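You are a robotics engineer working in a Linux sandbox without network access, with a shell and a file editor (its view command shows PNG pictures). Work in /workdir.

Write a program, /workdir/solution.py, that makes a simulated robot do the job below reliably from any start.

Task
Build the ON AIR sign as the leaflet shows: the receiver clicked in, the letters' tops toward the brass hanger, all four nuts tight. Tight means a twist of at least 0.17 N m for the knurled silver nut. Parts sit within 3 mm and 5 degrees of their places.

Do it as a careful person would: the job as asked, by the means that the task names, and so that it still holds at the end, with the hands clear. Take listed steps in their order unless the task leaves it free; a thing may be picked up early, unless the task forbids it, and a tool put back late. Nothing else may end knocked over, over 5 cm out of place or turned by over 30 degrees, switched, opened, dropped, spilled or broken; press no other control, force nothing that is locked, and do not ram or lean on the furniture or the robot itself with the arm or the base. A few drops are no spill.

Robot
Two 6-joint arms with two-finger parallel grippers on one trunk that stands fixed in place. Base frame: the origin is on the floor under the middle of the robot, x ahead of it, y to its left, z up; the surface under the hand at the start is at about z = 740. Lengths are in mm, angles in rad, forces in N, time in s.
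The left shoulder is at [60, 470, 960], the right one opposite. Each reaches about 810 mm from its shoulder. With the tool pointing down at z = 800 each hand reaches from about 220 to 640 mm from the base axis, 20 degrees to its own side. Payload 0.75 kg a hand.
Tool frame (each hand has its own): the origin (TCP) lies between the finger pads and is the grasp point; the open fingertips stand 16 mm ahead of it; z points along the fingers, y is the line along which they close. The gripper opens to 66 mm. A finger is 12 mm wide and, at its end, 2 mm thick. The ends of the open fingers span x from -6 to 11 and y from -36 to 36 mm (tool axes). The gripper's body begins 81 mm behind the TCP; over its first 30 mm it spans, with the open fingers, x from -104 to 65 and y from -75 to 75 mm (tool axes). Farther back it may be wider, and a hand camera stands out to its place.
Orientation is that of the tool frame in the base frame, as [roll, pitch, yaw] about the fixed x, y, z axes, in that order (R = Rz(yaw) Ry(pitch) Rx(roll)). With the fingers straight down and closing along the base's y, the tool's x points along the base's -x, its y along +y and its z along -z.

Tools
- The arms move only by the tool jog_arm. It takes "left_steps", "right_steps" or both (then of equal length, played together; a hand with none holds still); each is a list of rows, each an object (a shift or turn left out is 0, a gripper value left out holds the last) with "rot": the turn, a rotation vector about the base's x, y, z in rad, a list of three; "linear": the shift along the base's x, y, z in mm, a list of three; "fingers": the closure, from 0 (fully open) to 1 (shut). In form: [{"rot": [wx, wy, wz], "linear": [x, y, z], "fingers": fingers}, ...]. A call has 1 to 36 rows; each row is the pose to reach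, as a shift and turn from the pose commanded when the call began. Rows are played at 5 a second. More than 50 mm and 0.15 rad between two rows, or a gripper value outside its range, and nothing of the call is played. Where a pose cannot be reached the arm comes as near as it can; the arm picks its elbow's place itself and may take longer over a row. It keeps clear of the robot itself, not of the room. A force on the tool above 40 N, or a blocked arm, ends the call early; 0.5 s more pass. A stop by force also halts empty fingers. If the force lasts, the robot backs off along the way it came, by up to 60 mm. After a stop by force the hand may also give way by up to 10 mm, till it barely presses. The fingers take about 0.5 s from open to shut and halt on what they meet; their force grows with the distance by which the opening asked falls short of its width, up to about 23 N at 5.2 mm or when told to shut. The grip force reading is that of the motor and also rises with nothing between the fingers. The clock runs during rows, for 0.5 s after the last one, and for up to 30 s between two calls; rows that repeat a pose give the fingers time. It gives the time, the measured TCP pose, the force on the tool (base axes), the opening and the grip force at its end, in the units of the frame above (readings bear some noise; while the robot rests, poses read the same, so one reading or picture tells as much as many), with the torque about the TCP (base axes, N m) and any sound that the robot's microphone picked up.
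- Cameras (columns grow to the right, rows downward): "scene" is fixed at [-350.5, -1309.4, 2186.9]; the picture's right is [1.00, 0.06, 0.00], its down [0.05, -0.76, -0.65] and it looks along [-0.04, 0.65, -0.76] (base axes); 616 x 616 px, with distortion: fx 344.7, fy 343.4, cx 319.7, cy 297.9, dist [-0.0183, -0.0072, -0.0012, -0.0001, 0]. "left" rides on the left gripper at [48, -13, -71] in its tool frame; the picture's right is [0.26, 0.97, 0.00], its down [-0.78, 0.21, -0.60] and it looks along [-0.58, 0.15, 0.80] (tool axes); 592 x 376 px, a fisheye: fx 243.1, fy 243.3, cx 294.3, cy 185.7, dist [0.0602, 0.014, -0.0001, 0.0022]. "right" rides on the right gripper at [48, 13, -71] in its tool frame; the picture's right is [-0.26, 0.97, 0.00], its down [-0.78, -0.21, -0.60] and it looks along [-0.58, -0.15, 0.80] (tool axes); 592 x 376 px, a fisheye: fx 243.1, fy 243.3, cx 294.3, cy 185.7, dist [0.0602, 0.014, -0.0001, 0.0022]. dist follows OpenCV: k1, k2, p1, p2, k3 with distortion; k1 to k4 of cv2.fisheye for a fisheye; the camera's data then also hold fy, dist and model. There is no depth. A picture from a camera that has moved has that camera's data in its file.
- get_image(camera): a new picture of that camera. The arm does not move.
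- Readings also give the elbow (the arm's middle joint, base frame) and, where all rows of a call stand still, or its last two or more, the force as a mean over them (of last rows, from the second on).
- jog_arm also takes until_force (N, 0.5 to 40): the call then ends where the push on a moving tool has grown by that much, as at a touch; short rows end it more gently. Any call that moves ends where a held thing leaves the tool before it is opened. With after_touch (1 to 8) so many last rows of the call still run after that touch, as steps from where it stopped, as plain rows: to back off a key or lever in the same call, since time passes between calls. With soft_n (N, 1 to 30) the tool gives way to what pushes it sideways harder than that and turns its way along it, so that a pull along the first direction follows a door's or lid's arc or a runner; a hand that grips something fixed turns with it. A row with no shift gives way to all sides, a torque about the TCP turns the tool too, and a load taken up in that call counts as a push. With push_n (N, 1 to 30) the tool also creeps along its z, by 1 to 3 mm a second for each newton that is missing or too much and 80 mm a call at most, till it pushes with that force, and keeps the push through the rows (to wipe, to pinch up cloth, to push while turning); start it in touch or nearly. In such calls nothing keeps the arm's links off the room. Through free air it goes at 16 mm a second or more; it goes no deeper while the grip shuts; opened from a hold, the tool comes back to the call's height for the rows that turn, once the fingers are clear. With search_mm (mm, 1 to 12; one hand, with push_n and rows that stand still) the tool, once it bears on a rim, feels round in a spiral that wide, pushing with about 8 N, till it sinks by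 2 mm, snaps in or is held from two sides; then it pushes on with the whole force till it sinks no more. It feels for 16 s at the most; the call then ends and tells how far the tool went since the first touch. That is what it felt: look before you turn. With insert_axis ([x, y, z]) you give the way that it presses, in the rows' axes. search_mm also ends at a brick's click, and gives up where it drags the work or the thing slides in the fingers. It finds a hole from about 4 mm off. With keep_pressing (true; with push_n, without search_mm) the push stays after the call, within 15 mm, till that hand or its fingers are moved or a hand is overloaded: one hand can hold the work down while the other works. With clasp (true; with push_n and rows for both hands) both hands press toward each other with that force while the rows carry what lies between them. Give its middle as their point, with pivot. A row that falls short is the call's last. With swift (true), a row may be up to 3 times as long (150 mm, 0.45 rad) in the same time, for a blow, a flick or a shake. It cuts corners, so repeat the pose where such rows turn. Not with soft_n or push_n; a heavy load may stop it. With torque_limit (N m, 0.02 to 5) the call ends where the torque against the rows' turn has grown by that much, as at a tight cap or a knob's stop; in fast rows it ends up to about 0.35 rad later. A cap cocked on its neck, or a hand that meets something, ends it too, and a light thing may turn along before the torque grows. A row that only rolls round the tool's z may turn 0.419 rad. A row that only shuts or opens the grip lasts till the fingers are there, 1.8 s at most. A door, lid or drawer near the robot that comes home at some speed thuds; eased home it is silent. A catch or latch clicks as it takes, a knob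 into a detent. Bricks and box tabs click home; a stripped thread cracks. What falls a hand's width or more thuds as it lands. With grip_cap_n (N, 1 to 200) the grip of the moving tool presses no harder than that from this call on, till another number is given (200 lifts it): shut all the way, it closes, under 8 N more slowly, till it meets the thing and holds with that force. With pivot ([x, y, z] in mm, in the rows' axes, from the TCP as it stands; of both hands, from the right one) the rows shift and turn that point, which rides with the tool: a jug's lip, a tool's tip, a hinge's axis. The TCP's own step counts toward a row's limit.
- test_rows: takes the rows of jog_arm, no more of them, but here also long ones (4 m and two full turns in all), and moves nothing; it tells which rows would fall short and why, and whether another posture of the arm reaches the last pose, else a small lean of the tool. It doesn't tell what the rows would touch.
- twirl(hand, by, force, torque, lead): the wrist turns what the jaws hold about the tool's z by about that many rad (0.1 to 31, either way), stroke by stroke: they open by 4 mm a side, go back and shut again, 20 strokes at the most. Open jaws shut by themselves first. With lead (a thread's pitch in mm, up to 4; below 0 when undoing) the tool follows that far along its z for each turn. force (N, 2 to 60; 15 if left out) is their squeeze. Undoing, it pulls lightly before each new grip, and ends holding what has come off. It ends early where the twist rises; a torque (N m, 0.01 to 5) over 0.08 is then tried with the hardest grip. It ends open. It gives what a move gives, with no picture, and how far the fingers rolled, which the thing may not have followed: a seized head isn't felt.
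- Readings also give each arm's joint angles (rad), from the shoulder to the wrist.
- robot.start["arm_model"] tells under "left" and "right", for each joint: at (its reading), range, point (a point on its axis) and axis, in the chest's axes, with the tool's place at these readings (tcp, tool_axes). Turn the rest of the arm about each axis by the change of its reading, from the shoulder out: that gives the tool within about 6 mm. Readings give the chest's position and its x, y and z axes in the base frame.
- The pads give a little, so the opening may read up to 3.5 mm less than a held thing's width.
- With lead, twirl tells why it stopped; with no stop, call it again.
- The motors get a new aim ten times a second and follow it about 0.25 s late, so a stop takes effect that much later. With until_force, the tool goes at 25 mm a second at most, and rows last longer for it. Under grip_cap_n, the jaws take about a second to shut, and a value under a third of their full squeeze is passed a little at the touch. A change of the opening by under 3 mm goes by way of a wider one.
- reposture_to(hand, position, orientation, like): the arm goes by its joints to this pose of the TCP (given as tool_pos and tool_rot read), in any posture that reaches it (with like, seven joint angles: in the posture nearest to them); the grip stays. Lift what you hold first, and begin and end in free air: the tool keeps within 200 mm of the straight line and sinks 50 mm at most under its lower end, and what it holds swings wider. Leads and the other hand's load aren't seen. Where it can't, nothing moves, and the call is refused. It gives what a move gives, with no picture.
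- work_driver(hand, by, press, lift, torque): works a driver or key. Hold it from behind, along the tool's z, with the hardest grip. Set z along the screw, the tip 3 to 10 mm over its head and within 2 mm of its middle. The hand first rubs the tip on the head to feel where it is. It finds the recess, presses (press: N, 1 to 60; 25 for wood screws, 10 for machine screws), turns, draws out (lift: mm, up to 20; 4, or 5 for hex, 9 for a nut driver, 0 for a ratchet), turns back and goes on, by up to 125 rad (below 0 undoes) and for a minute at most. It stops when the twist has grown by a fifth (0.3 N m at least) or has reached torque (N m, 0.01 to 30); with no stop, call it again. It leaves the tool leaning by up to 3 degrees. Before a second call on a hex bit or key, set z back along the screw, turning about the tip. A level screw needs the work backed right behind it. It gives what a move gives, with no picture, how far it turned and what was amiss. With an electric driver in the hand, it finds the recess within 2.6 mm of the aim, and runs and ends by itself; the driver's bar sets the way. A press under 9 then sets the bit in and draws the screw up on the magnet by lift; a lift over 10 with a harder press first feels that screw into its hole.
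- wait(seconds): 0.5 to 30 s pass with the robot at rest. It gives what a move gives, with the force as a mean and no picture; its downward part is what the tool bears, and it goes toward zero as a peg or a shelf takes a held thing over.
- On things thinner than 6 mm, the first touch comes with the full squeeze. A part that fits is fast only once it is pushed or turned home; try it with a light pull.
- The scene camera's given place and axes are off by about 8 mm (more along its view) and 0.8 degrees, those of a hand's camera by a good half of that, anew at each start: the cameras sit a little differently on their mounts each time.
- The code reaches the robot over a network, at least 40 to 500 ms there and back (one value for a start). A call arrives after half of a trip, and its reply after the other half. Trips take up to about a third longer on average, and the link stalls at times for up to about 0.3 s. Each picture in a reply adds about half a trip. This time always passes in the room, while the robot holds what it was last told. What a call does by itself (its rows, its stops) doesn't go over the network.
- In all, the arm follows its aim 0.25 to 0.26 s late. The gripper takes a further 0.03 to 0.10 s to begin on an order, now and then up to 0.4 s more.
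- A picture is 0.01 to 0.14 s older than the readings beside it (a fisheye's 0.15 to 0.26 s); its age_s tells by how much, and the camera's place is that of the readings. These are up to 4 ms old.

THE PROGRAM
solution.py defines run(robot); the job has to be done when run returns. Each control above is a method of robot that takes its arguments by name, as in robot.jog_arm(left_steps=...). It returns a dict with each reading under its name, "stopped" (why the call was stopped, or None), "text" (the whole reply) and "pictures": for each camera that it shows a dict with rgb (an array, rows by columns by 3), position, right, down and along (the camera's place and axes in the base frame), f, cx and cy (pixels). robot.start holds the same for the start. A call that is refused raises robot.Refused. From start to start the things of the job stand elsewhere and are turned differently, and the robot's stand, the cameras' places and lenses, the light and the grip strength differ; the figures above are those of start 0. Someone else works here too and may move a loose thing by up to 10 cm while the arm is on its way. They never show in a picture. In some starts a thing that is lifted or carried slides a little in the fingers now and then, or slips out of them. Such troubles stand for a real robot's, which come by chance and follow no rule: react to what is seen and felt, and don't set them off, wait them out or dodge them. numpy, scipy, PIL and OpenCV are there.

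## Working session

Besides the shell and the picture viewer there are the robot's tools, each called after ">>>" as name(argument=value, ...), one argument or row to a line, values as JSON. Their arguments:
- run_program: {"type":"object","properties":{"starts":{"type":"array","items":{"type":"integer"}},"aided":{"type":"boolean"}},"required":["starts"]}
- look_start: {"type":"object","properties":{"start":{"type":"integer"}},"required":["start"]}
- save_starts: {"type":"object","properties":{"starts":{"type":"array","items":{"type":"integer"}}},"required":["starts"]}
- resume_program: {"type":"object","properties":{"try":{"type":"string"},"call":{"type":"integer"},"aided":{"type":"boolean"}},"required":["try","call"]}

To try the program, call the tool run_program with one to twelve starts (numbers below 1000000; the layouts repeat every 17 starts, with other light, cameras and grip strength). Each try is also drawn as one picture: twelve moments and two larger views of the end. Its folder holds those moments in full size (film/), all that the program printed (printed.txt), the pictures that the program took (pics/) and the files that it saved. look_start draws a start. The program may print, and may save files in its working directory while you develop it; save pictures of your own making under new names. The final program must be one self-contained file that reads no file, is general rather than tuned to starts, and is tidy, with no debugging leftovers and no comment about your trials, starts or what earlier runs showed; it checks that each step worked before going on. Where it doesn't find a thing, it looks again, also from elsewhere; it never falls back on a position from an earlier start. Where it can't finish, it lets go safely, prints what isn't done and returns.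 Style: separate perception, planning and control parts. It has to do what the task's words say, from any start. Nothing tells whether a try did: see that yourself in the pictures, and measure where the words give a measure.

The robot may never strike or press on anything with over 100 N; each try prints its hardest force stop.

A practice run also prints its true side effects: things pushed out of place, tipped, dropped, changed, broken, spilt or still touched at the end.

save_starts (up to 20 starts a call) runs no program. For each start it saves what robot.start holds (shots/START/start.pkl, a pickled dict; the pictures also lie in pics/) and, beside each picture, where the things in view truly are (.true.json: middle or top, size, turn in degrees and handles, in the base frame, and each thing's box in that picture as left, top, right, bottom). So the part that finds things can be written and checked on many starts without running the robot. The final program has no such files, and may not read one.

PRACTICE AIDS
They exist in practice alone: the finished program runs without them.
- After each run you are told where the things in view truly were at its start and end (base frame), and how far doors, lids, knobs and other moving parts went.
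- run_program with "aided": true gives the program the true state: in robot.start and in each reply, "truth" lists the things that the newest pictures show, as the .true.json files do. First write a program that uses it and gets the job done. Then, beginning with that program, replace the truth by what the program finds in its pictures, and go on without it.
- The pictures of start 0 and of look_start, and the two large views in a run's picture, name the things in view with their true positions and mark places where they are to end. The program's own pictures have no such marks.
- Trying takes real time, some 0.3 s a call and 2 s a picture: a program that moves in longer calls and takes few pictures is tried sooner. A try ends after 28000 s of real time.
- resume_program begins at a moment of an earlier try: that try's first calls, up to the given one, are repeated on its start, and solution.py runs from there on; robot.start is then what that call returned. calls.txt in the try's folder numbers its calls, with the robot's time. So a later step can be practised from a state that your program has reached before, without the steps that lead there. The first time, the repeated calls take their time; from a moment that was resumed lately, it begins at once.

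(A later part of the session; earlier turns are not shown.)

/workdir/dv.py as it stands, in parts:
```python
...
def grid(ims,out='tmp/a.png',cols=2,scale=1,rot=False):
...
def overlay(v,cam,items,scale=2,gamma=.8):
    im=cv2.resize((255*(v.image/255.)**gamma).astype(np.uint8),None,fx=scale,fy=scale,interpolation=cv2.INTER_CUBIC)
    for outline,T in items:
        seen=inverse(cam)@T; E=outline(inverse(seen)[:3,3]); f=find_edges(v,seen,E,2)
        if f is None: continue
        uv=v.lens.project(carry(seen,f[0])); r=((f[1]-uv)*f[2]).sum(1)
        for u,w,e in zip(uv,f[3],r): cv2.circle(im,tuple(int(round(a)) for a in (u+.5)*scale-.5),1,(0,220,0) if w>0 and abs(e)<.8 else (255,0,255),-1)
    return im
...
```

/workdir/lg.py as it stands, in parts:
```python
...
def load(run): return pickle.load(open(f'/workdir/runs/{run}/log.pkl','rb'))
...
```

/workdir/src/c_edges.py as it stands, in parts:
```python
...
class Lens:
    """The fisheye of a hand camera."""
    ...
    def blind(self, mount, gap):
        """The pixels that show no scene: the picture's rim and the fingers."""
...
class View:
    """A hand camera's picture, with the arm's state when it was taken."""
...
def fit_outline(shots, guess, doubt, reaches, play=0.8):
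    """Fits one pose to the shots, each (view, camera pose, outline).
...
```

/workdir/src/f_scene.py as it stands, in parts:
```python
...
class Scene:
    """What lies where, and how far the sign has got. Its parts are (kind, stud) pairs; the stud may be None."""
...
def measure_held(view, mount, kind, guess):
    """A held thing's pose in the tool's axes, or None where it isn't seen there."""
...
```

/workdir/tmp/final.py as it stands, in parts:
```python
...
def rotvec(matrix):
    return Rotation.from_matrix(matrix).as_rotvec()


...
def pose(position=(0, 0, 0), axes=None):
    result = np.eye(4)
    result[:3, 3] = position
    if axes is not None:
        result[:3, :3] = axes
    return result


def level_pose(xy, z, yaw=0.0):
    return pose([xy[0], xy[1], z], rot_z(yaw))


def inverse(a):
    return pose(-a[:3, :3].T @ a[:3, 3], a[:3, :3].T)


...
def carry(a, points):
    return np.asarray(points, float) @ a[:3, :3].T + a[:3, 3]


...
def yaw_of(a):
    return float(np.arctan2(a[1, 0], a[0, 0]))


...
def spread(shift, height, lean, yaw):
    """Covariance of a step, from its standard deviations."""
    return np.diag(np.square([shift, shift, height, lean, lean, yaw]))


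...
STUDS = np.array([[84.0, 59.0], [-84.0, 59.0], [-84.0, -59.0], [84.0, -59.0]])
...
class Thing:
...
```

```bash
cd /workdir; grep -H "Setback" runs/0{1[0-9],2[0-9]}_*/printed.txt | sed 's#runs/##; s#/printed.txt:Setback:##' | grep -v "025_start628" | awk '{$1=$1};1' | cut -c1-150 | grep -v "no longer in its place" | head -80; ls runs | cut -c1-3 | uniq -c | tr '\n' ' '; cat toy.py | head -60
```

```text
011_start102 the knurled nut has slid in the fingers
011_start102 the nut came off its stud
011_start102 the left arm stopped: stopped in row 4 (left hand): the force on the tool passed its limit at 42 N (the readings are from after the stop)
011_start102 the left arm stopped: stopped in row 4 (left hand): the force on the tool passed its limit at 44 N (the readings are from after the stop)
011_start102 the left arm stopped: stopped in row 4 (left hand): the force on the tool passed its limit at 45 N (the readings are from after the stop)
011_start102 the left arm stopped: stopped in row 3 (left hand): the force on the tool passed its limit at 41 N (the readings are from after the stop)
011_start102 the left arm stopped: stopped in row 5 (left hand): the force on the tool passed its limit at 40 N (the readings are from after the stop)
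011_start102 the left arm stopped: stopped in row 3 (left hand): the force on the tool passed its limit at 42 N (the readings are from after the stop)
011_start102 the left arm stopped: stopped in row 3 (left hand): the force on the tool passed its limit at 40 N (the readings are from after the stop)
011_start102 the left arm stopped: stopped in row 3 (left hand): the force on the tool passed its limit at 40 N (the readings are from after the stop)
011_start102 the left arm stopped: stopped in row 4 (left hand): the force on the tool passed its limit at 40 N (the readings are from after the stop)
011_start102 the left arm stopped: stopped in row 4 (left hand): the force on the tool passed its limit at 44 N (the readings are from after the stop)
011_start102 the left arm stopped: stopped in row 3 (left hand): the force on the tool passed its limit at 40 N (the readings are from after the stop)
011_start102 the left arm stopped: stopped in row 3 (left hand): the force on the tool passed its limit at 47 N (the readings are from after the stop)
011_start102 the left arm stopped: stopped in row 3 (left hand): the force on the tool passed its limit at 48 N (the readings are from after the stop)
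011_start102 the left arm stopped: stopped in row 3 (left hand): the force on the tool passed its limit at 47 N (the readings are from after the stop)
011_start102 the left arm stopped: stopped in row 4 (left hand): the force on the tool passed its limit at 40 N (the readings are from after the stop)
011_start102 the left arm stopped: stopped in row 3 (left hand): the force on the tool passed its limit at 40 N (the readings are from after the stop)
011_start102 the left arm stopped: stopped in row 3 (left hand): the force on the tool passed its limit at 40 N (the readings are from after the stop)
011_start103 the short black spacer would not go into its place
011_start103 the nut came off its stud
011_start103 the left arm stopped: stopped in row 7 (left hand): the force on the tool passed its limit at 40 N (the readings are from after the stop)
011_start103 the left arm stopped: stopped in row 7 (left hand): the force on the tool passed its limit at 40 N (the readings are from after the stop)
011_start103 the left arm stopped: stopped in row 4 (left hand): the force on the tool passed its limit at 40 N (the readings are from after the stop)
011_start103 the left arm stopped: stopped in row 3 (left hand): the force on the tool passed its limit at 40 N (the readings are from after the stop)
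011_start103 the left arm stopped: stopped in row 6 (left hand): the force on the tool passed its limit at 40 N (the readings are from after the stop)
011_start103 the left arm stopped: stopped in row 5 (left hand): the force on the tool passed its limit at 40 N (the readings are from after the stop)
011_start103 the left arm stopped: stopped in row 2 (left hand): the force on the tool passed its limit at 42 N (the readings are from after the stop)
011_start103 the left arm stopped: stopped in row 4 (left hand): the force on the tool passed its limit at 40 N (the readings are from after the stop)
011_start103 the left arm stopped: stopped in row 6 (left hand): the force on the tool passed its limit at 40 N (the readings are from after the stop)
011_start103 the left arm stopped: stopped in row 6 (left hand): the force on the tool passed its limit at 40 N (the readings are from after the stop)
011_start103 the left arm stopped: stopped in row 7 (left hand): the force on the tool passed its limit at 40 N (the readings are from after the stop)
011_start103 the left arm stopped: stopped in row 3 (left hand): the force on the tool passed its limit at 40 N (the readings are from after the stop)
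011_start103 the left arm stopped: stopped in row 4 (left hand): the force on the tool passed its limit at 40 N (the readings are from after the stop)
011_start103 the left arm stopped: stopped in row 5 (left hand): the force on the tool passed its limit at 40 N (the readings are from after the stop)
011_start103 the left arm stopped: stopped in row 4 (left hand): the force on the tool passed its limit at 40 N (the readings are from after the stop)
011_start104 the nut came off its stud
011_start104 no knurled nut was found
011_start105 the long silver spacer didn't stay where it was put
011_start105 the nut came off its stud
011_start105 the left arm stopped: stopped in row 3 (left hand): the force on the tool passed its limit at 40 N (the readings are from after the stop)
011_start105 the left arm stopped: stopped in row 4 (left hand): the force on the tool passed its limit at 40 N (the readings are from after the stop)
011_start105 the knurled nut has slid in the fingers
011_start105 the knurled nut has slid in the fingers
011_start105 the left arm stopped: stopped in row 4 (left hand): the force on the tool passed its limit at 40 N (the readings are from after the stop)
011_start105 the left arm stopped: stopped in row 3 (left hand): the force on the tool passed its limit at 40 N (the readings are from after the stop)
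011_start105 the left arm stopped: stopped in row 4 (left hand): the force on the tool passed its limit at 40 N (the readings are from after the stop)
011_start105 the left arm stopped: stopped in row 7 (left hand): the force on the tool passed its limit at 40 N (the readings are from after the stop)
011_start105 the left arm stopped: stopped in row 3 (left hand): the force on the tool passed its limit at 40 N (the readings are from after the stop)
011_start105 the left arm stopped: stopped in row 3 (left hand): the force on the tool passed its limit at 40 N (the readings are from after the stop)
011_start105 the left arm stopped: stopped in row 3 (left hand): the force on the tool passed its limit at 40 N (the readings are from after the stop)
011_start105 the left arm stopped: stopped in row 5 (left hand): the force on the tool passed its limit at 40 N (the readings are from after the stop)
011_start105 the left arm stopped: stopped in row 4 (left hand): the force on the tool passed its limit at 40 N (the readings are from after the stop)
011_start105 the left arm stopped: stopped in row 3 (left hand): the force on the tool passed its limit at 40 N (the readings are from after the stop)
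011_start105 the left arm stopped: stopped in row 4 (left hand): the force on the tool passed its limit at 40 N (the readings are from after the stop)
011_start105 the left arm stopped: stopped in row 4 (left hand): the force on the tool passed its limit at 40 N (the readings are from after the stop)
011_start105 the left arm stopped: stopped in row 5 (left hand): the force on the tool passed its limit at 40 N (the readings are from after the stop)
011_start106 the knurled nut has slid in the fingers
011_start107 the nut came off its stud
011_start107 the left arm stopped: stopped in row 3 (left hand): the force on the tool passed its limit at 44 N (the readings are from after the stop)
011_start107 the left arm stopped: stopped in row 3 (left hand): the force on the tool passed its limit at 47 N (the readings are from after the stop)
011_start107 the left arm stopped: stopped in row 4 (left hand): the force on the tool passed its limit at 44 N (the readings are from after the stop)
011_start107 the left arm stopped: stopped in row 4 (left hand): the force on the tool passed its limit at 46 N (the readings are from after the stop)
011_start107 the left arm stopped: stopped in row 3 (left hand): the force on the tool passed its limit at 46 N (the readings are from after the stop)
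011_start107 the left arm stopped: stopped in row 4 (left hand): the force on the tool passed its limit at 40 N (the readings are from after the stop)
011_start107 the left arm stopped: stopped in row 3 (left hand): the force on the tool passed its limit at 40 N (the readings are from after the stop)
011_start107 the left arm stopped: stopped in row 4 (left hand): the force on the tool passed its limit at 42 N (the readings are from after the stop)
011_start107 the nut came off its stud
011_start107 the right arm stopped: stopped in row 6 (right hand): the force on the tool passed its limit at 40 N (the readings are from after the sto
011_start107 the right arm stopped: stopped in row 6 (right hand): the force on the tool passed its limit at 40 N (the readings are from after the sto
011_start107 the right arm stopped: stopped in row 6 (right hand): the force on the tool passed its limit at 40 N (the readings are from after the sto
011_start107 the right arm stopped: stopped in row 6 (right hand): the force on the tool passed its limit at 40 N (the readings are from after the sto
011_start107 the right arm stopped: stopped in row 6 (right hand): the force on the tool passed its limit at 40 N (the readings are from after the sto
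011_start107 the right arm stopped: stopped in row 3 (right hand): the force on the tool passed its limit at 46 N (the readings are from after the sto
011_start107 the right arm stopped: stopped in row 5 (right hand): the force on the tool passed its limit at 40 N (the readings are from after the sto
011_start107 the right arm stopped: stopped in row 4 (right hand): the force on the tool passed its limit at 40 N (the readings are from after the sto
011_start108 the nut came off its stud
011_start108 the nut came off its stud
011_start108 the knurled nut has slid in the fingers
011_start108 the left arm stopped: stopped in row 6 (left hand): the force on the tool passed its limit at 46 N (the readings are from after the stop)
      1 002       4 003       2 004      12 005       2 006       4 007       4 008       1 009       2 010      12 011       1 012      12 013      12 014       1 015       1 016      12 017       1 018       1 019       1 020      12 021       1 022       1 023      12 024      12 025 # kinematic toy world: exercises the job's logic without pictures
from t14 import *
import dv,random,sys
G=vars(dv); LOG=[]
def tr(*a):
    if a[0] in SHOW: print(*a)
SHOW=set(sys.argv[3].split(',')) if len(sys.argv)>3 else {'SETBACK'}
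for n in ('trace_jog','trace_aim'): G[n]=lambda *a:None
G['trace']=tr
class Robot:
    class Refused(Exception): pass
    def __init__(s,p):
        s.K={h:Kinematics(h) for h in HANDS}; s.p=p; s.t=0
        s.cmd={'left':tool_pose([350,33,1010]),'right':tool_pose([395,-294,1050])}; s.gap={h:66. for h in HANDS}; s.turn=0
        pic=dict(position=[0,0,0],right=[1,0,0],down=[0,1,0],along=[0,0,1]); s.start=dict(s.reply(),pictures={h:pic for h in HANDS})
    def reply(s,stopped=None,heard=None):
        r={'stopped':stopped,'t':s.t,'heard':heard,'text':''}
        for h in HANDS:
            K=s.K[h]; q=K.backward(s.cmd[h]); assert q is not None
            reach=norm((carry(K.forward(q),-K.HAND*UP)-K.shoulder)[:2])/500
            T=K.forward(q-np.array([0.0,0.005-0.0256*reach,-0.013,-0.001,0.004,0.005]))
            r.update({h+'_tool_pos':T[:3,3],h+'_tool_rot':Rotation.from_matrix(T[:3,:3]).as_euler('xyz'),h+'_finger_gap':s.gap[h],h+'_finger_force':0,h+'_moment':[0,0,.1],h+'_wrist_force':[0,0,0],h+'_joint angles':np.insert(q,2,0)})
        return r
    def jog_arm(s,**k):
        h='left' if 'left_steps' in k else 'right'; rows=k[h+'_steps']; C=s.cmd[h]; prev=C
        assert 1<=len(rows)<=36
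        for r in rows:
            T=pose(C[:3,3]+r.get('linear',[0,0,0]),rot(r.get('rot',[0,0,0]))@C[:3,:3]); d=step_between(prev,T); prev=T
            if norm(d[:3])>50 or norm(d[3:])>(.419 if norm(d[3:5])<.03 and norm(d[:3])<2 else .15): print('REFUSED',d); raise s.Refused('long')
        s.cmd[h]=T; s.t+=len(rows)*.2+.8; stopped=None
        f=rows[-1].get('fingers')
        if f is not None: s.gap[h]=66*(1-f) if f<1 else s.width
        if 'torque_limit' in k:
            s.turn+=1
            if k['torque_limit']==.17 and max(B.scene.nut_turns.values())>0 and norm(np.subtract(rows[2]['rot'],rows[1]['rot']))<.115 and random.random()<.8: stopped='the torque grew'
        if not stopped and random.random()<s.p:
            stopped='left the tool' if B.load[h] and random.random()<.5 else 'force'
            if stopped!='force': 
                s.gap[h]=0; ld=B.load[h]; WORLD.append(Thing(ld.kind,ld.source))
        return s.reply(stopped,'snap' if k.get('push_n',0)>10 and random.random()<.3 else None)
def stock(scene,views,cal):
    if scene.bare is None: vars(scene).update({k:v for k,v in vars(S).items() if k in ('parts','panels','rests','bare','edge')})
    if 'plate' not in scene.panels or norm(scene.panels['plate'].xy-P0)>30: WORLD.extend(HIDDEN); HIDDEN.clear()
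    while WORLD: scene.add(WORLD.pop())
G['take_stock']=stock; G['fit_mount']=lambda v,n:n; G['measure_held']=lambda *a:None
def cob(v,cal): cal.set_board(C.board(),1,.01); return {'l':1}
G['calibrate_on_board']=cob
G['track_board']=lambda v,cal,sc,ld=None: None if random.random()<R.p*3 else cal.board()
G['find_board_again']=lambda *a:True
Arms.look=lambda s,h:View(h,s.q[h],s.gap(h),None,None); Arms.prepare=lambda s,v:v
Handler.refit=lambda s,h,t,sp: random.random()>R.p*3
_t=Handler.take
def take(s,t,g):
    try: _t(s,t,g)
    except Trouble:
        if s.load[g.hand] is None and t not in s.scene.things() and not any(w.kind==t.kind and norm(w.xy-t.xy)<1 for w in WORLD): WORLD.append(t)
        raise
Handler.take=take
_p=Handler.put_down
def put(s,h,pl):
```

```bash
cd /workdir; grep -H "Setback" runs/01[3-9]_*/printed.txt runs/02[0-9]_*/printed.txt | sed 's#runs/##; s#/printed.txt:Setback:##' | grep -v "025_start628" | awk '{$1=$1};1' | sed 's/row [0-9]*//; s/at [0-9]* N.*//' | cut -c1-130 | grep -v "no longer in its place" | uniq -c | head -70; sed -n 60,120p toy.py
```

```text
      1 013_start120 the right arm stopped in  (right hand): the held thing left the tool
      1 013_start120 the fingers slipped off the nut
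      1 013_start121 the fingers slipped off the nut
     14 013_start123 no place was found for the back board
      1 013_start124 the left arm stopped in  (left hand): the held thing left the tool
      1 013_start124 the fingers slipped off the nut
      1 013_start124 the left arm stopped in  (left hand): the held thing left the tool
      1 013_start124 the right arm stopped in  (right hand): the held thing left the tool
      1 013_start126 the left arm stopped in  (left hand): the held thing left the tool
      2 013_start126 the fingers slipped off the nut
      1 013_start127 the short black spacer stuck on its way down
      1 013_start127 the short black spacer met something as it was put down
      1 013_start127 the right arm fell short of a pose
      2 013_start127 the right arm stopped in  (right hand): the held thing left the tool
      1 013_start127 the fingers slipped off the nut
      1 013_start127 the right arm stopped in  (right hand): the held thing left the tool
      3 013_start127 no knurled nut was found
      1 013_start131 the fingers slipped off the nut
      3 013_start133 the left arm fell short of a pose
     10 013_start133 no short black spacer was found
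      1 013_start134 the right arm stopped in  (right hand): the held thing left the tool
      1 013_start134 the open fingers met something
      1 013_start135 the right arm stopped in  (right hand): the held thing left the tool
      1 013_start135 the left arm stopped in  (left hand): the held thing left the tool
      1 014_start205 the fingers slipped off the nut
      2 014_start206 the left arm stopped in  (left hand): the held thing left the tool
      1 014_start207 the right arm stopped in  (right hand): the held thing left the tool
      1 014_start207 the left arm stopped in  (left hand): the held thing left the tool
      2 014_start207 the right arm stopped in  (right hand): the held thing left the tool
      1 014_start208 the right arm stopped in  (right hand): the held thing left the tool
      1 014_start208 the short black spacer would not go into its place
      1 014_start208 the fingers slipped off the nut
      1 014_start208 the right arm stopped in  (right hand): the held thing left the tool
      1 014_start212 the short black spacer didn't stay where it was put
      1 014_start212 the fingers slipped off the nut
      2 014_start213 the fingers slipped off the nut
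      1 014_start214 no long silver spacer was found
      1 014_start218 the left arm stopped in  (left hand): the held thing left the tool
      2 014_start219 the fingers slipped off the nut
      3 014_start220 the right arm stopped in  (right hand): the held thing left the tool
      1 017_start306 the receiver did not click
      1 017_start306 the right arm stopped in  (right hand): the force on the tool passed its limit 
     11 017_start306 the receiver did not click
      1 017_start306 the left arm stopped in  (left hand): the force on the tool passed its limit 
      1 017_start306 the receiver did not click
      1 017_start306 the left arm stopped in  (left hand): the force on the tool passed its limit 
      1 017_start306 the receiver did not click
      1 017_start314 the knurled nut met something as it was put down
      1 017_start314 the long silver spacer met something as it was put down
      1 017_start314 the long silver spacer didn't stay where it was put
     16 017_start314 no long silver spacer was found
      1 017_start317 the right arm stopped in  (right hand): the held thing left the tool
      1 018_start309 the receiver did not click
      1 018_start309 the receiver has slid in the fingers
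      1 021_start409 the gold frame would not go into its place
      1 021_start414 the right arm stopped in  (right hand): the held thing left the tool
      2 021_start422 the left arm stopped in  (left hand): the force on the tool passed its limit 
     17 021_start422 the left arm fell short of a pose
      1 021_start424 the knurled nut has slid in the fingers
      1 023_start422 test
      2 023_start422 test put
      1 024_start513 the right arm fell short of a pose
      1 024_start517 the long silver spacer would not go into its place
      1 024_start517 the right arm stopped in  (right hand): the held thing left the tool
      1 024_start520 no short black spacer was found
      1 025_start620 the right arm stopped in  (right hand): the held thing left the tool
      1 025_start625 the left arm stopped in  (left hand): the held thing left the tool
      1 025_start627 the short black spacer has slid in the fingers
def put(s,h,pl):
    k=s.load[h].kind
    try: _p(s,h,pl)
    except Trouble as e:
        if 'stay' in str(e): WORLD.append(Thing(k,pl))
        raise
Handler.put_down=put
G['add_newcomers']=lambda *a:random.random()<.2
G['shows_table']=lambda v,c,p:np.full(len(p),random.random()>R.p*30)
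Calibration.camera=lambda s,v:s.tool(v.hand,v.q)@pose([48,0,-71])
_c=Handler.close_on
def close_on(s,g,k): R.width=g.width-1; _c(s,g,k)
Handler.close_on=close_on
_r=Builder.return_to
def ret(s,k,st): R.width=24 if k=='nut' else 0; _r(s,k,st)
Builder.return_to=ret
_dp=Builder.depths
def dp(s,h,seat):
    r=_dp(s,h,seat); return (np.array([1.]),.5) if s.load[h].kind=='nut' else r
Builder.depths=dp
import collections; SB=collections.Counter()
def tr(*a):
    if a[0]=='SETBACK': SB[str(a[1])[:44]]+=1
    elif a[0] in SHOW: print(*a)
G['trace']=tr
for s in eval(sys.argv[1]):
    random.seed(s); C,S,P=scene_of(s); WORLD=[]; P0=S.panels['plate'].xy
    HIDDEN=[Thing(k,level_pose(c,TABLE+HEIGHT[k],y)) for k,c,y in truth(s) if k in ROUND and lies_over(S.panels['plate'].pose,c[:2],-2)]
    for k in ROUND:
        if sum(t.kind==k for t in S.parts+HIDDEN)<4: WORLD.append(Thing(k,level_pose((560,-20),TABLE+HEIGHT[k])))
    R=Robot(float(sys.argv[2])); B=Builder(R); t0=time.time()
    G['print']=lambda *a:None
    B.build(); B.stand_clear(); print(s,'undone',len(B.undone()),dict(SB),SB.clear() or '','t %.0f'%R.t,'cpu %.0f'%(time.time()-t0),flush=True)
```

```bash
cd /workdir; cat > t81.py <<'E'
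from dv import *
from PIL import Image
d='runs/025_start628/pics/'
M=pose([48,13,-71],Rotation.from_matrix(np.c_[[-0.26,0.97,0],[-0.78,-0.21,-0.6],[-0.58,-0.15,0.8]]).as_matrix())
sc=Scene(); sc.fitted={(k,s) for k in('long','short') for s in range(4)}|{('frame',None),('plate',None),('receiver',None),('nut',0)}
ims=[]
for n in (906,908,913,917,921,930,932,934):
    j=json.load(open(d+f'{n}_right.json')); im=np.asarray(Image.open(d+f'{n}_right.png').convert('RGB'),np.float32)
    cam=pose(j['position'],Rotation.from_matrix(np.c_[j['right'],j['down'],j['along']]).as_matrix())
    v=View('right',None,24,Lens(dict(j,rgb=im)),cv2.GaussianBlur(im,(0,0),.7)); v.blind=v.lens.blind(M,24); v.wood=np.array([200.,160,110])
    held=measure_held(v,M,'nut',pose([0.2,0,5.3],np.diag([-1.,1,-1])))
    best=None
    for yaw in np.radians([80,86,92,98]):
      for dx in (-8,0,8):
        for dy in (-8,0,8):
          B=level_pose((0,0),754,yaw); B[:2,3]=(cam@inverse(M))[:2,3]+(dx,dy)-(B[:2,:2]@STUDS[1])
          over=Thing('nut',inverse(B)@cam@inverse(M)@held)
          o=functools.partial(sign_outline,scene=sc,load=over)
          f=fit_outline([(v,cam,o)],B,spread(6,3,0.02,0.06),(10,7,5,3,2,2),1.3)
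          if best is None or f.agreeing>best.agreeing: best=f;bo=o
    N=inverse(best.pose)@cam@inverse(M)@held
    print(n,held[:3,3],np.degrees(rotvec(held[:3,:3]@np.diag([-1.,1,-1]))),best.shown,round(best.share,2),best.pose[:3,3],np.degrees(yaw_of(best.pose)).round(1),'foot-stud',carry(N,[0,0,-14])-np.r_[STUDS[1],55])
    ims.append(overlay(v,cam,[(bo,best.pose)],1))
grid(ims,'m1.png',3)
E
python t81.py; grep -h -A4 "jog.*0.15}" runs/02[14]_*/trace.txt | grep depths | awk '{print}' | sed 's/.*depths//; s/F.*//' | tr -d '[]' | awk '{printf "%.1f/%.1f ", $1, sqrt($3*$3+$4*$4)}' | fold -w 200
```

```text
906 [-6.03 -0.3   7.66] [ 1.42 -0.13 -0.01] 219 0.86 [329.53   6.14 751.28] 85.1 foot-stud [-1.31 -0.91 22.44]
908 [-6.04 -0.31  7.7 ] [ 1.24 -0.13 -0.  ] 191 0.83 [329.62   6.32 751.35] 85.1 foot-stud [-0.49  0.56  5.08]
913 [-6.04 -0.3   7.64] [ 1.45 -0.14  0.01] 182 0.85 [329.95   5.44 750.85] 85.1 foot-stud [-0.38  0.61  2.86]
917 [-5.94 -0.41  7.07] [ 0.34 -1.16 -0.01] 183 0.78 [330.3    6.38 750.96] 85.0 foot-stud [ 0.21 -1.6   1.81]
921 [-7.69 -0.42  6.39] [ 0.27 -2.42  0.01] 195 0.84 [330.39   6.29 750.92] 85.1 foot-stud [-1.4   0.66  5.34]
930 [-7.82 -0.44  6.58] [ 0.15 -2.61 -0.01] 189 0.88 [330.95   6.78 751.05] 85.2 foot-stud [ 0.63 -0.21  3.33]
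932 [-7.68 -0.42  6.39] [ 0.34 -2.49 -0.01] 185 0.82 [331.13   6.99 751.06] 85.1 foot-stud [-0.98 -1.43  1.8 ]
934 [-8.16 -0.66  6.79] [-0.36 -0.63  0.01] 133 0.74 [335.29  -3.41 752.5 ] 82.6 foot-stud [-5.63 -0.76  0.79]
2.9/1.3 2.0/0.7 1.4/0.5 2.2/1.6 0.6/2.8 1.1/0.8 1.2/0.4 0.1/0.9 2.1/0.8 0.7/0.6 1.5/1.9 0.4/0.9 1.5/1.0 1.2/1.2 0.9/1.0 0.9/1.1 0.8/0.6 2.1/1.0 2.0/2.0 0.8/1.0 1.9/0.8 2.8/1.1 1.9/0.6 0.2/1.2 1.5/1.1 
2.3/1.5 0.3/0.4 0.9/1.8 2.1/1.4 1.2/1.1 0.6/1.2 1.5/1.4 1.6/1.0 1.8/1.0 1.3/1.4 1.0/1.4 1.8/1.0 2.2/1.9 2.2/2.4 1.2/1.0 1.3/1.3 1.8/1.4 1.9/1.4 1.8/1.4 3.1/1.5 2.1/0.6 1.0/0.1 3.5/0.9 3.1/1.9 0.3/0.6 
1.2/0.8 1.0/1.3 2.8/0.1 1.9/1.3 0.6/0.3 2.2/0.5 0.5/0.7 1.9/0.8 1.4/1.0 1.9/0.4 1.5/1.0 1.7/0.9 1.5/1.7 0.6/1.1 1.1/1.2 1.9/1.3 1.9/1.8 0.8/1.0 2.2/0.9 0.7/0.5 1.3/0.1 1.3/1.1 1.7/1.7 2.8/1.1 1.0/0.7 
0.3/0.8 1.9/1.6 1.5/1.0 1.1/1.0 1.9/0.9 1.4/0.8 2.1/1.0 0.6/1.0 1.4/1.6 1.2/1.3 2.0/0.6 2.1/1.7 0.9/0.9 1.4/1.6 2.8/1.2 2.3/1.9 1.4/1.0 
```

View /workdir/m1.png

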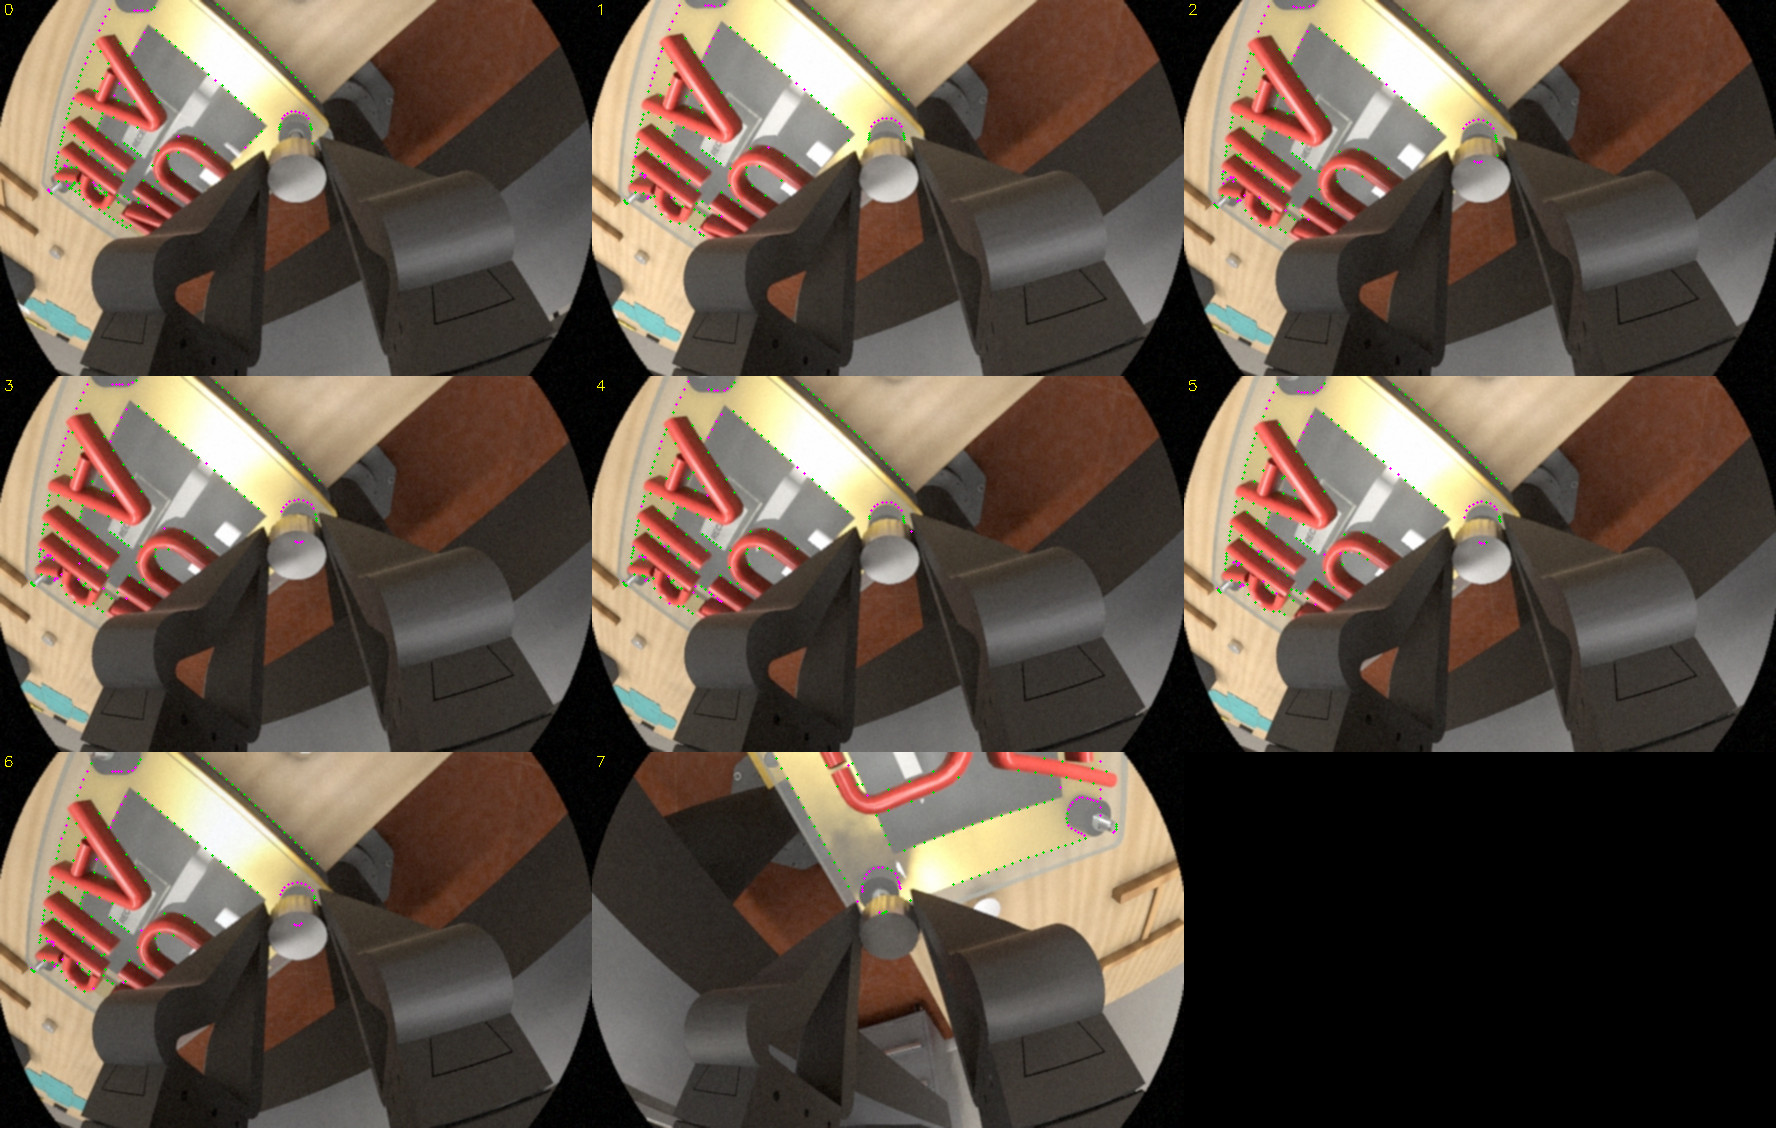

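```bash
cd /workdir; for r in runs/01[3-9]_* runs/02[0-4]_*; do [ -f $r/trace.txt ] && grep -B3 "SETBACK.*\(left the tool\|slipped out\)" $r/trace.txt | grep " jog " | sed "s#^#${r#runs/} #" | cut -c1-150; done | grep -v "torque_limit': 0.17" | head -40
```

```text
013_start120 908 jog right {'torque_limit': 0.2} [423.08 -96.12 831.6 ] [7.1, 8.2, -2.2] 31.40 
013_start120 909 jog right {'torque_limit': 0.18} [ 430.07 -103.45  831.96] [1.3, 0.7, -0.3] 0.00 stopped in row 5 (right hand): the held thing left t
013_start124 657 jog left {'torque_limit': 0.2} [315.31  97.55 832.4 ] [4.5, -5.1, -4.1] 31.40 
013_start124 658 jog left {'torque_limit': 0.18} [315.25  94.77 834.3 ] [0.7, -0.3, -0.3] 0.00 stopped in row 4 (left hand): the held thing left the t
013_start124 923 jog left {'torque_limit': 0.18} [416.07 102.74 825.81] [-2.0, 3.2, 0.0] 0.00 stopped in row 13 (left hand): the held thing left the t
013_start124 1029 jog right {'torque_limit': 0.2} [403.15 -44.49 832.17] [-1.1, -0.9, -1.4] 30.70 
013_start124 1030 jog right {'torque_limit': 0.18} [408.46 -47.22 834.73] [-1.4, -1.3, -0.4] 0.00 stopped in row 7 (right hand): the held thing left t
013_start126 621 jog left {'torque_limit': 0.2} [278.15 103.49 830.68] [3.7, -3.5, -3.0] 31.40 
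013_start126 622 jog left {'torque_limit': 0.18} [280.15 102.59 831.91] [0.9, -1.7, 0.5] 0.00 stopped in row 17 (left hand): the held thing left the t
013_start127 918 jog right {'torque_limit': 0.2} [397.21 -88.25 832.28] [7.1, 7.4, -2.5] 30.40 
013_start127 919 jog right {'torque_limit': 0.18} [396.49 -89.13 833.98] [-0.4, -0.5, 0.1] 0.00 stopped in row 15 (right hand): the held thing left th
013_start127 942 jog right {'torque_limit': 0.2} [397.76 -88.55 832.69] [-0.2, 0.4, -1.7] 30.80 
013_start127 943 jog right {'torque_limit': 0.18} [397.97 -88.07 834.68] [-1.1, -0.8, 0.3] 0.00 stopped in row 6 (right hand): the held thing left the
013_start127 1016 jog right {'torque_limit': 0.18} [ 406.18 -102.36  826.46] [1.2, 2.0, 0.3] 0.00 stopped in row 21 (right hand): the held thing left 
013_start134 614 jog right {'torque_limit': 0.18} [ 302.24 -103.82  826.15] [-2.5, -2.6, 0.1] 0.00 stopped in row 9 (right hand): the held thing left 
013_start135 803 jog right {'torque_limit': 0.2} [409.5  -87.41 830.05] [1.6, 3.2, -2.3] 30.70 
013_start135 804 jog right {'torque_limit': 0.18} [407.11 -87.61 830.41] [-3.8, -4.0, -0.2] 0.00 stopped in row 13 (right hand): the held thing left t
013_start135 913 jog left {'torque_limit': 0.2} [412.95  87.24 830.83] [4.6, -6.2, -3.0] 31.40 
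013_start135 914 jog left {'torque_limit': 0.18} [405.58  83.38 831.51] [-0.4, 1.2, 0.0] 0.00 stopped in row 9 (left hand): the held thing left the to
014_start206 601 jog left {'torque_limit': 0.2} [267.55  33.79 829.78] [-1.2, 1.1, 1.1] 30.60 
014_start206 656 jog left {} [246.22  25.65 828.19] [1.1, -2.2, 0.1] 0.00 stopped in row 12 (left hand): the held thing left the tool; the commanded p
014_start207 617 jog right {} [241.86 -84.63 827.69] [-1.8, -3.8, -0.3] 0.00 stopped in row 12 (right hand): the held thing left the tool; the command
014_start207 734 jog left {} [351.97  74.77 827.17] [1.5, -1.9, 0.3] 0.00 stopped in row 12 (left hand): the held thing left the tool; the commanded p
014_start207 817 jog right {'torque_limit': 0.2} [346.45 -77.16 830.  ] [-3.4, -5.3, -1.4] 31.70 
014_start207 839 jog right {} [357.17 -75.7  825.95] [1.8, 2.5, -0.3] 0.00 stopped in row 12 (right hand): the held thing left the tool; the commanded
014_start208 208 jog right {} [ 507.08 -185.    816.63] [2.0, 1.0, 0.6] 0.00 stopped in row 10 (right hand): the held thing left the tool; the command
014_start208 912 jog right {} [306.87 -84.25 827.45] [2.3, 1.4, 0.3] 0.00 stopped in row 12 (right hand): the held thing left the tool; the commanded 
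014_start218 517 jog left {'torque_limit': 0.2} [271.42  84.31 828.89] [1.3, 0.1, -1.7] 31.30 
014_start220 807 jog right {'torque_limit': 0.2} [400.42 -89.54 830.5 ] [1.9, 3.9, -1.3] 31.20 
014_start220 825 jog right {'torque_limit': 0.2} [391.58 -93.61 828.97] [-4.2, -4.8, -1.2] 31.20 
014_start220 847 jog right {} [395.23 -96.54 826.36] [-1.7, -2.8, -1.3] 0.00 stopped in row 12 (right hand): the held thing left the tool; the command
017_start317 526 jog right {} [ 491.68 -316.    845.26] [3.8, 1.6, -0.5] 0.00 stopped in row 10 (right hand): the held thing left the tool; the comman
021_start414 778 jog right {} [413.15 -88.69 826.21] [0.6, 1.1, 0.6] 0.00 stopped in row 12 (right hand): the held thing left the tool; the commanded 
024_start517 988 jog right {} [407.83 -25.8  829.37] [3.1, 4.6, 1.1] 0.00 stopped in row 4 (right hand): the held thing left the tool; the commanded p
```

```bash
cd /workdir; grep -n "def spot_small_parts" -B60 -A75 src/e_find.py; cat sub.py final.py
```

```text
149-    def xy(self):
150-        return self.pose[:2, 3]
151-
152-
153-def round_scores(view, camera, kind, z, area):
154-    """How well each spot shows the top of such a part: contrast all round its rim, and a hole or none."""
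155-    pitch, radius = 1.5, FACE_RADIUS[kind]
156-    top = TopView(view, camera, z, pitch, area)
157-
158-    def logged(colour, channel):
159-        return cv2.GaussianBlur(np.log(colour[..., channel] + 12), (0, 0), 0.7)
160-
161-    def ring(image, distance):
162-        turns = np.arange(12) * np.pi / 6
163-        return np.array([cv2.warpAffine(image, np.array([[1, 0, x], [0, 1, y]]), image.shape[::-1],
164-                                        borderMode=cv2.BORDER_REPLICATE)
165-                         for x, y in distance / pitch * np.c_[np.cos(turns), np.sin(turns)]])
166-
167-    shade = logged(top.colour, 0 if kind == "short" else 2)
168-    inside = ring(shade, radius - 2.8)
169-    hole = inside.mean(0) - shade
170-    if kind == "short":
171-        foot = logged(TopView(view, camera, z - HEIGHT[kind], pitch, area).colour, 0)
172-        rim = np.maximum(ring(shade, radius + 3), ring(foot, radius + 3)) - inside
173-        middle = 3 * hole + 0.1
174-    else:
175-        rim = inside - ring(shade, radius + 3)
176-        middle = hole if kind == "long" else 0.6 - 4 * np.abs(hole)
177-    seen = cv2.erode(top.detail.astype(np.float32), np.ones((int(1.6 * radius / pitch),) * 2, np.uint8)) > 0.4
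178-    return np.minimum(np.sort(rim, axis=0)[1:6].mean(0), middle) * seen, top
179-
180-
181-def spot_round_parts(view, camera, area, kinds=ROUND, floor=TABLE):
182-    found = []
183-    for kind in kinds:
184-        z = floor + HEIGHT[kind]
185-        score, top = round_scores(view, camera, kind, z, area)
186-        peaks = (score > 0.11) & (score == cv2.dilate(score, np.ones((11, 11), np.uint8)))
187-        for at in zip(*np.nonzero(peaks)):
188-            fit = fit_outline([(view, camera, OUTLINES[kind])], pose(top.points[at]), spread(3, 1.5, 0.01, 0.01), (3, 2))
189-            if fit.share > 0.6:
190-                found.append(Thing(kind, pose([*fit.pose[:2, 3], z]), min(score[at], 0.5) * fit.share * top.detail[at] ** 2))
191-    return found
192-
193-
194-def spot_receivers(view, calibration, area):
195-    camera, z, found = calibration.camera(view), TABLE + HEIGHT["receiver"], []
196-    for guess in spot_flat_things([view], calibration, "receiver", z, 3, area):
197-        start = slide_outline(view, camera, receiver_outline, guess, 6, np.linspace(-0.2, 0.2, 5))
198-        fit = fit_outline([(view, camera, receiver_outline)], start, spread(4, 1.5, 0.01, 0.15), (4, 2, 2))
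199-        if fit.share > 0.7 and fit.shown > 45:
200-            nearness = view.lens.focal[0] * (camera[2, 3] - z) / norm(camera[:3, 3] - fit.pose[:3, 3]) ** 2
201-            found.append(Thing("receiver", level_pose(fit.pose[:2, 3], z, yaw_of(fit.pose)), 0.5 * fit.share * nearness**2))
202-    return found
203-
204-
205-def around(xy, reach):
206-    return np.subtract(xy, reach), np.add(xy, reach)
207-
208-
209:def spot_small_parts(views, calibration):
210-    """All small parts that these views show standing on the table, the surest first."""
211-    sightings = []
212-    for view in views:
213-        camera = calibration.camera(view)
214-        low, high = around(camera[:2, 3] + 60 * camera[:2, 2], 270)
215-        area = np.maximum(low, (STAND_FRONT, -600)), np.minimum(high, (760, 600))
216-        sightings += spot_round_parts(view, camera, area) + spot_receivers(view, calibration, area)
217-    groups = []
218-    for sighting in sorted(sightings, key=lambda thing: -thing.weight):
219-        same = [g for g in groups if g[0].kind == sighting.kind and norm(g[0].xy - sighting.xy) < 12]
220-        if same:
221-            same[0].append(sighting)
222-        else:
223-            groups.append([sighting])
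224-    parts = []
225-    for group in sorted(groups, key=lambda g: -sum(thing.weight for thing in g)):
226-        weights = [thing.weight for thing in group]
227-        xy = np.average([thing.xy for thing in group], axis=0, weights=weights)
228-        if all(norm(xy - part.xy) > 17 for part in parts):
229-            parts.append(Thing(group[0].kind, level_pose(xy, group[0].pose[2, 3], yaw_of(group[0].pose)), sum(weights)))
230-    return parts
231-
232-
233-def spot_panel(views, calibration, kind, area=BENCH):
234-    """The frame or the plate, wherever it lies, or None."""
235-    outline = OUTLINES[kind]
236-    for guess in spot_flat_things(views, calibration, kind, TABLE + (19 if kind == "frame" else 26), 3, area):
237-        guess = raised(guess, -LETTER_AXIS) if kind == "plate" else guess
238-        ranked = sorted(views, key=lambda view: -prospect(view, calibration.camera(view), outline, guess)[1])
239-        for view in ranked[:3]:
240-            fit = refit_panel(view, calibration.camera(view), kind, guess, 15)
241-            if fit is not None:
242-                return Thing(kind, fit.pose)
243-    return None
244-
245-
246-def refit_panel(view, camera, kind, guess, span):
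247-    start = slide_outline(view, camera, OUTLINES[kind], guess, span, np.linspace(-0.1, 0.1, 5))
248-    fit = fit_outline([(view, camera, OUTLINES[kind])], start, spread(6, 8, 0.1, 0.08), (6, 4, 3, 2, 2))
249-    trace("panel", kind, fit.shown, fit.share, fit.pose[:3, 3], lean_of(fit.pose))
250-    return fit if fit.share > 0.6 and fit.agreeing > 70 else None
251-
252-
253-def spot_rest(views, calibration, panel):
254-    """The rest under or beside a panel, or None."""
255-    poses = spot_flat_things(views, calibration, "rest", TABLE + REST_HEIGHT, 1, around(panel.xy, 300), panel.xy)
256-    return poses[0] if poses else None
257-
258-
259-def shows_table(view, camera, points):
260-    """For each of these points that is in the picture, whether it has the table's colour."""
261-    pixels = view.lens.project(carry(inverse(camera), points))
262-    return LOOKS_LIKE["table"](*tints(sample(view.image, pixels), view.wood))[view.shows(pixels)] > 0
263-
264-
def sub(f,a,b,n=1):
    f='src/'+f; s=open(f).read(); assert s.count(a)==n,(f,a,s.count(a)); open(f,'w').write(s.replace(a,b))
def between(f,a,b,new):
    f='src/'+f; s=open(f).read(); i=s.index(a); j=s.index(b,i); open(f,'w').write(s[:i]+new+s[j:])
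import glob,re,ast,sys,collections
src=''.join(open(f).read() for f in sorted(glob.glob('src/[a-z]_*.py')))
lines=[l for l in src.split('\n') if not re.match(r'\s*trace(_jog|_aim)?\(',l)]
text=re.sub(r'\n{4,}','\n\n\n','\n'.join(lines)).rstrip()+'\n'
tree=ast.parse(text); assert 'trace' not in text
open(sys.argv[1] if len(sys.argv)>1 else 'tmp/final.py','w').write(text)
loads=collections.Counter()
for n in ast.walk(tree):
    if isinstance(n,ast.Name) and isinstance(n.ctx,ast.Load): loads[n.id]+=1
    if isinstance(n,ast.Attribute) and isinstance(n.ctx,ast.Load): loads[n.attr]+=1
for n in ast.walk(tree):
    if isinstance(n,(ast.FunctionDef,ast.ClassDef)) and not loads[n.name] and n.name not in('run','__init__'): print('unused def',n.name)
    if isinstance(n,ast.alias) and not loads[n.asname or n.name]: print('unused import',n.name)
    if isinstance(n,ast.Name) and isinstance(n.ctx,ast.Store) and not loads[n.id] and n.id!='_': print('unused name',n.id,n.lineno)
    if isinstance(n,ast.Attribute) and isinstance(n.ctx,ast.Store) and not loads[n.attr]: print('unused attr',n.attr,n.lineno)
    if isinstance(n,ast.FunctionDef):
        L={m.id for m in ast.walk(n) if isinstance(m,ast.Name) and isinstance(m.ctx,ast.Load)}
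        for m in ast.walk(n):
            if isinstance(m,ast.Name) and isinstance(m.ctx,ast.Store) and m.id not in L and m.id!='_': print('unused local',n.name,m.id,m.lineno)
        for a in n.args.args:
            if a.arg not in L and a.arg!='self': print('unused arg',n.name,a.arg)
import builtins
defined={n.name for n in ast.walk(tree) if isinstance(n,(ast.FunctionDef,ast.ClassDef))}|{n.id for n in ast.walk(tree) if isinstance(n,ast.Name) and isinstance(n.ctx,ast.Store)}|{n.arg for n in ast.walk(tree) if isinstance(n,ast.arg)}|{n.asname or n.name for n in ast.walk(tree) if isinstance(n,ast.alias)}|{n.name for n in ast.walk(tree) if isinstance(n,ast.ExceptHandler)}|set(dir(builtins))
for n in ast.walk(tree):
    if isinstance(n,ast.Name) and n.id not in defined: print('undefined',n.id,n.lineno)
print(len(text.split('\n')),'lines; longest',max(map(len,text.split('\n'))),sum(len(l)>125 for l in text.split('\n')))
```

```bash
cd /workdir; awk '$1>=200 && $1<=235' runs/014_start208/trace.txt | grep -v "nudge\|moved" | cut -c1-260 | head -30; echo; awk '$1>=519 && $1<=550' runs/017_start317/trace.txt | grep -v "nudge\|moved" | cut -c1-260 | head -30; grep -h "held " runs/0{13,14,17,21,24}_*/trace.txt | awk '{gsub(/[\[\]]/," "); d=sqrt($9*$9+$10*$10+$11*$11); if (d>3.5) print}' | wc -l
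```

```text
200 parts nut(438,-305)0.3 long(496,-305)0.3 long(380,-347)0.2 short(423,-357)0.2 nut(477,-361)0.2 short(291,-307)0.3 short(489,179)1.5 long(359,135)1.3 long(356,205)1.1 nut(298,169)1.0 nut(383,363)0.8 short(336,313)0.6 receiver(422,195)1.0
200 TAKE plate right [ 507.46 -198.05] lean 0.00 cost 0.26
202 panel plate 349 0.94 [ 507.56 -197.66  760.43] 0.00
204 panel plate 239 0.90 [ 506.89 -197.57  759.01] 0.01
206 panel plate 196 0.88 [ 507.34 -197.89  759.18] 0.01
207 grip plate 5.30 5.70
208 jog right {} [ 507.08 -185.    816.63] [2.0, 1.0, 0.6] 0.00 stopped in row 10 (right hand): the held thing left the tool; the commanded pose is now the measured one
208 SETBACK the right arm stopped in row 10 (right hand): the held thing left the tool t 395.60
213 board left 282 0.72 [-0.07  0.03 -0.11] [ 0.02 -0.11  0.09]
218 panel plate 380 0.96 [ 505.39 -199.6   760.51] 0.01
218 parts nut(438,-305)0.3 long(496,-305)0.3 long(380,-348)0.2 short(423,-357)0.2 nut(477,-361)0.2 short(291,-307)0.3 short(489,179)1.5 long(359,135)1.3 long(356,205)1.1 nut(298,169)1.0 nut(383,363)0.8 short(336,313)0.6 receiver(422,195)1.0
218 STEP receiver [None] t 422.20
218 TAKE long left [359.44 135.27] lean 0.00 cost 0.00
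221 part long 50 1.00 [-0.02 -0.87  0.03]
223 part long 50 1.00 [-0.22  0.54 -0.35]
225 part long 50 1.00 [ 0.31 -0.05  0.07]
227 part long 50 1.00 [-0.42 -0.01 -0.13]
228 grip long 17.50 19.00
230 held long 46 0.98 [3.89 0.12 1.45] [-0.06  0.23 -0.23] [ 0. -0. -0.]
232 held long 46 0.96 [3.93 0.08 1.4 ] [-0.06  0.    0.05] [ 0. -0.  0.]
234 put [-1.05  1.52 -0.73] 0.64 0.00

520 panel plate 248 0.88 [ 486.74 -383.1   758.77] 0.00
522 panel plate 207 0.89 [ 487.03 -383.05  758.41] 0.01
523 grip plate 5.30 5.70
525 held plate 199 0.84 [13.76  0.03 17.73] [ 0.03 -0.28  0.16] [-0.08  0.06  0.08]
525 FIT plate None right 517.17
526 jog right {} [ 491.68 -316.    845.26] [3.8, 1.6, -0.5] 0.00 stopped in row 10 (right hand): the held thing left the tool; the commanded pose is now the measured one
526 SETBACK the right arm stopped in row 10 (right hand): the held thing left the tool t 873.70
530 board right 233 0.93 [-0.05  0.02  0.29] [-0.01 -0.12 -0.08]
534 panel plate 342 0.94 [ 485.31 -377.65  760.31] 0.03
534 parts nut(303,-272)0.2 nut(480,-185)1.3 nut(342,125)0.6 nut(279,136)1.0
534 STEP plate [None] t 890.40
534 TAKE plate right [ 485.31 -377.65] lean 0.00 cost 0.39
536 panel plate 341 0.90 [ 484.45 -376.78  759.1 ] 0.00
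538 panel plate 248 0.86 [ 484.52 -376.83  758.65] 0.01
540 panel plate 209 0.88 [ 484.65 -376.64  758.26] 0.00
541 grip plate 5.30 5.70
543 held plate 200 0.84 [14.75  0.05 18.83] [0.05 0.49 0.32] [-0.07  0.04 -0.05]
543 FIT plate None right 517.18
546 held plate 201 0.81 [14.6  -0.05 18.82] [-0.1  -0.15  0.01] [-0.02  0.01 -0.05]
546 board right 111 0.77 [0.13 0.15 0.52] [ 0.23 -0.33 -0.01]
548 held plate 200 0.83 [14.65 -0.04 18.86] [ 0.01  0.05 -0.04] [-0.1  -0.05  0.03]
548 board right 126 0.80 [-0.28  0.49  0.62] [ 0.21 -0.27  0.07]
57
```

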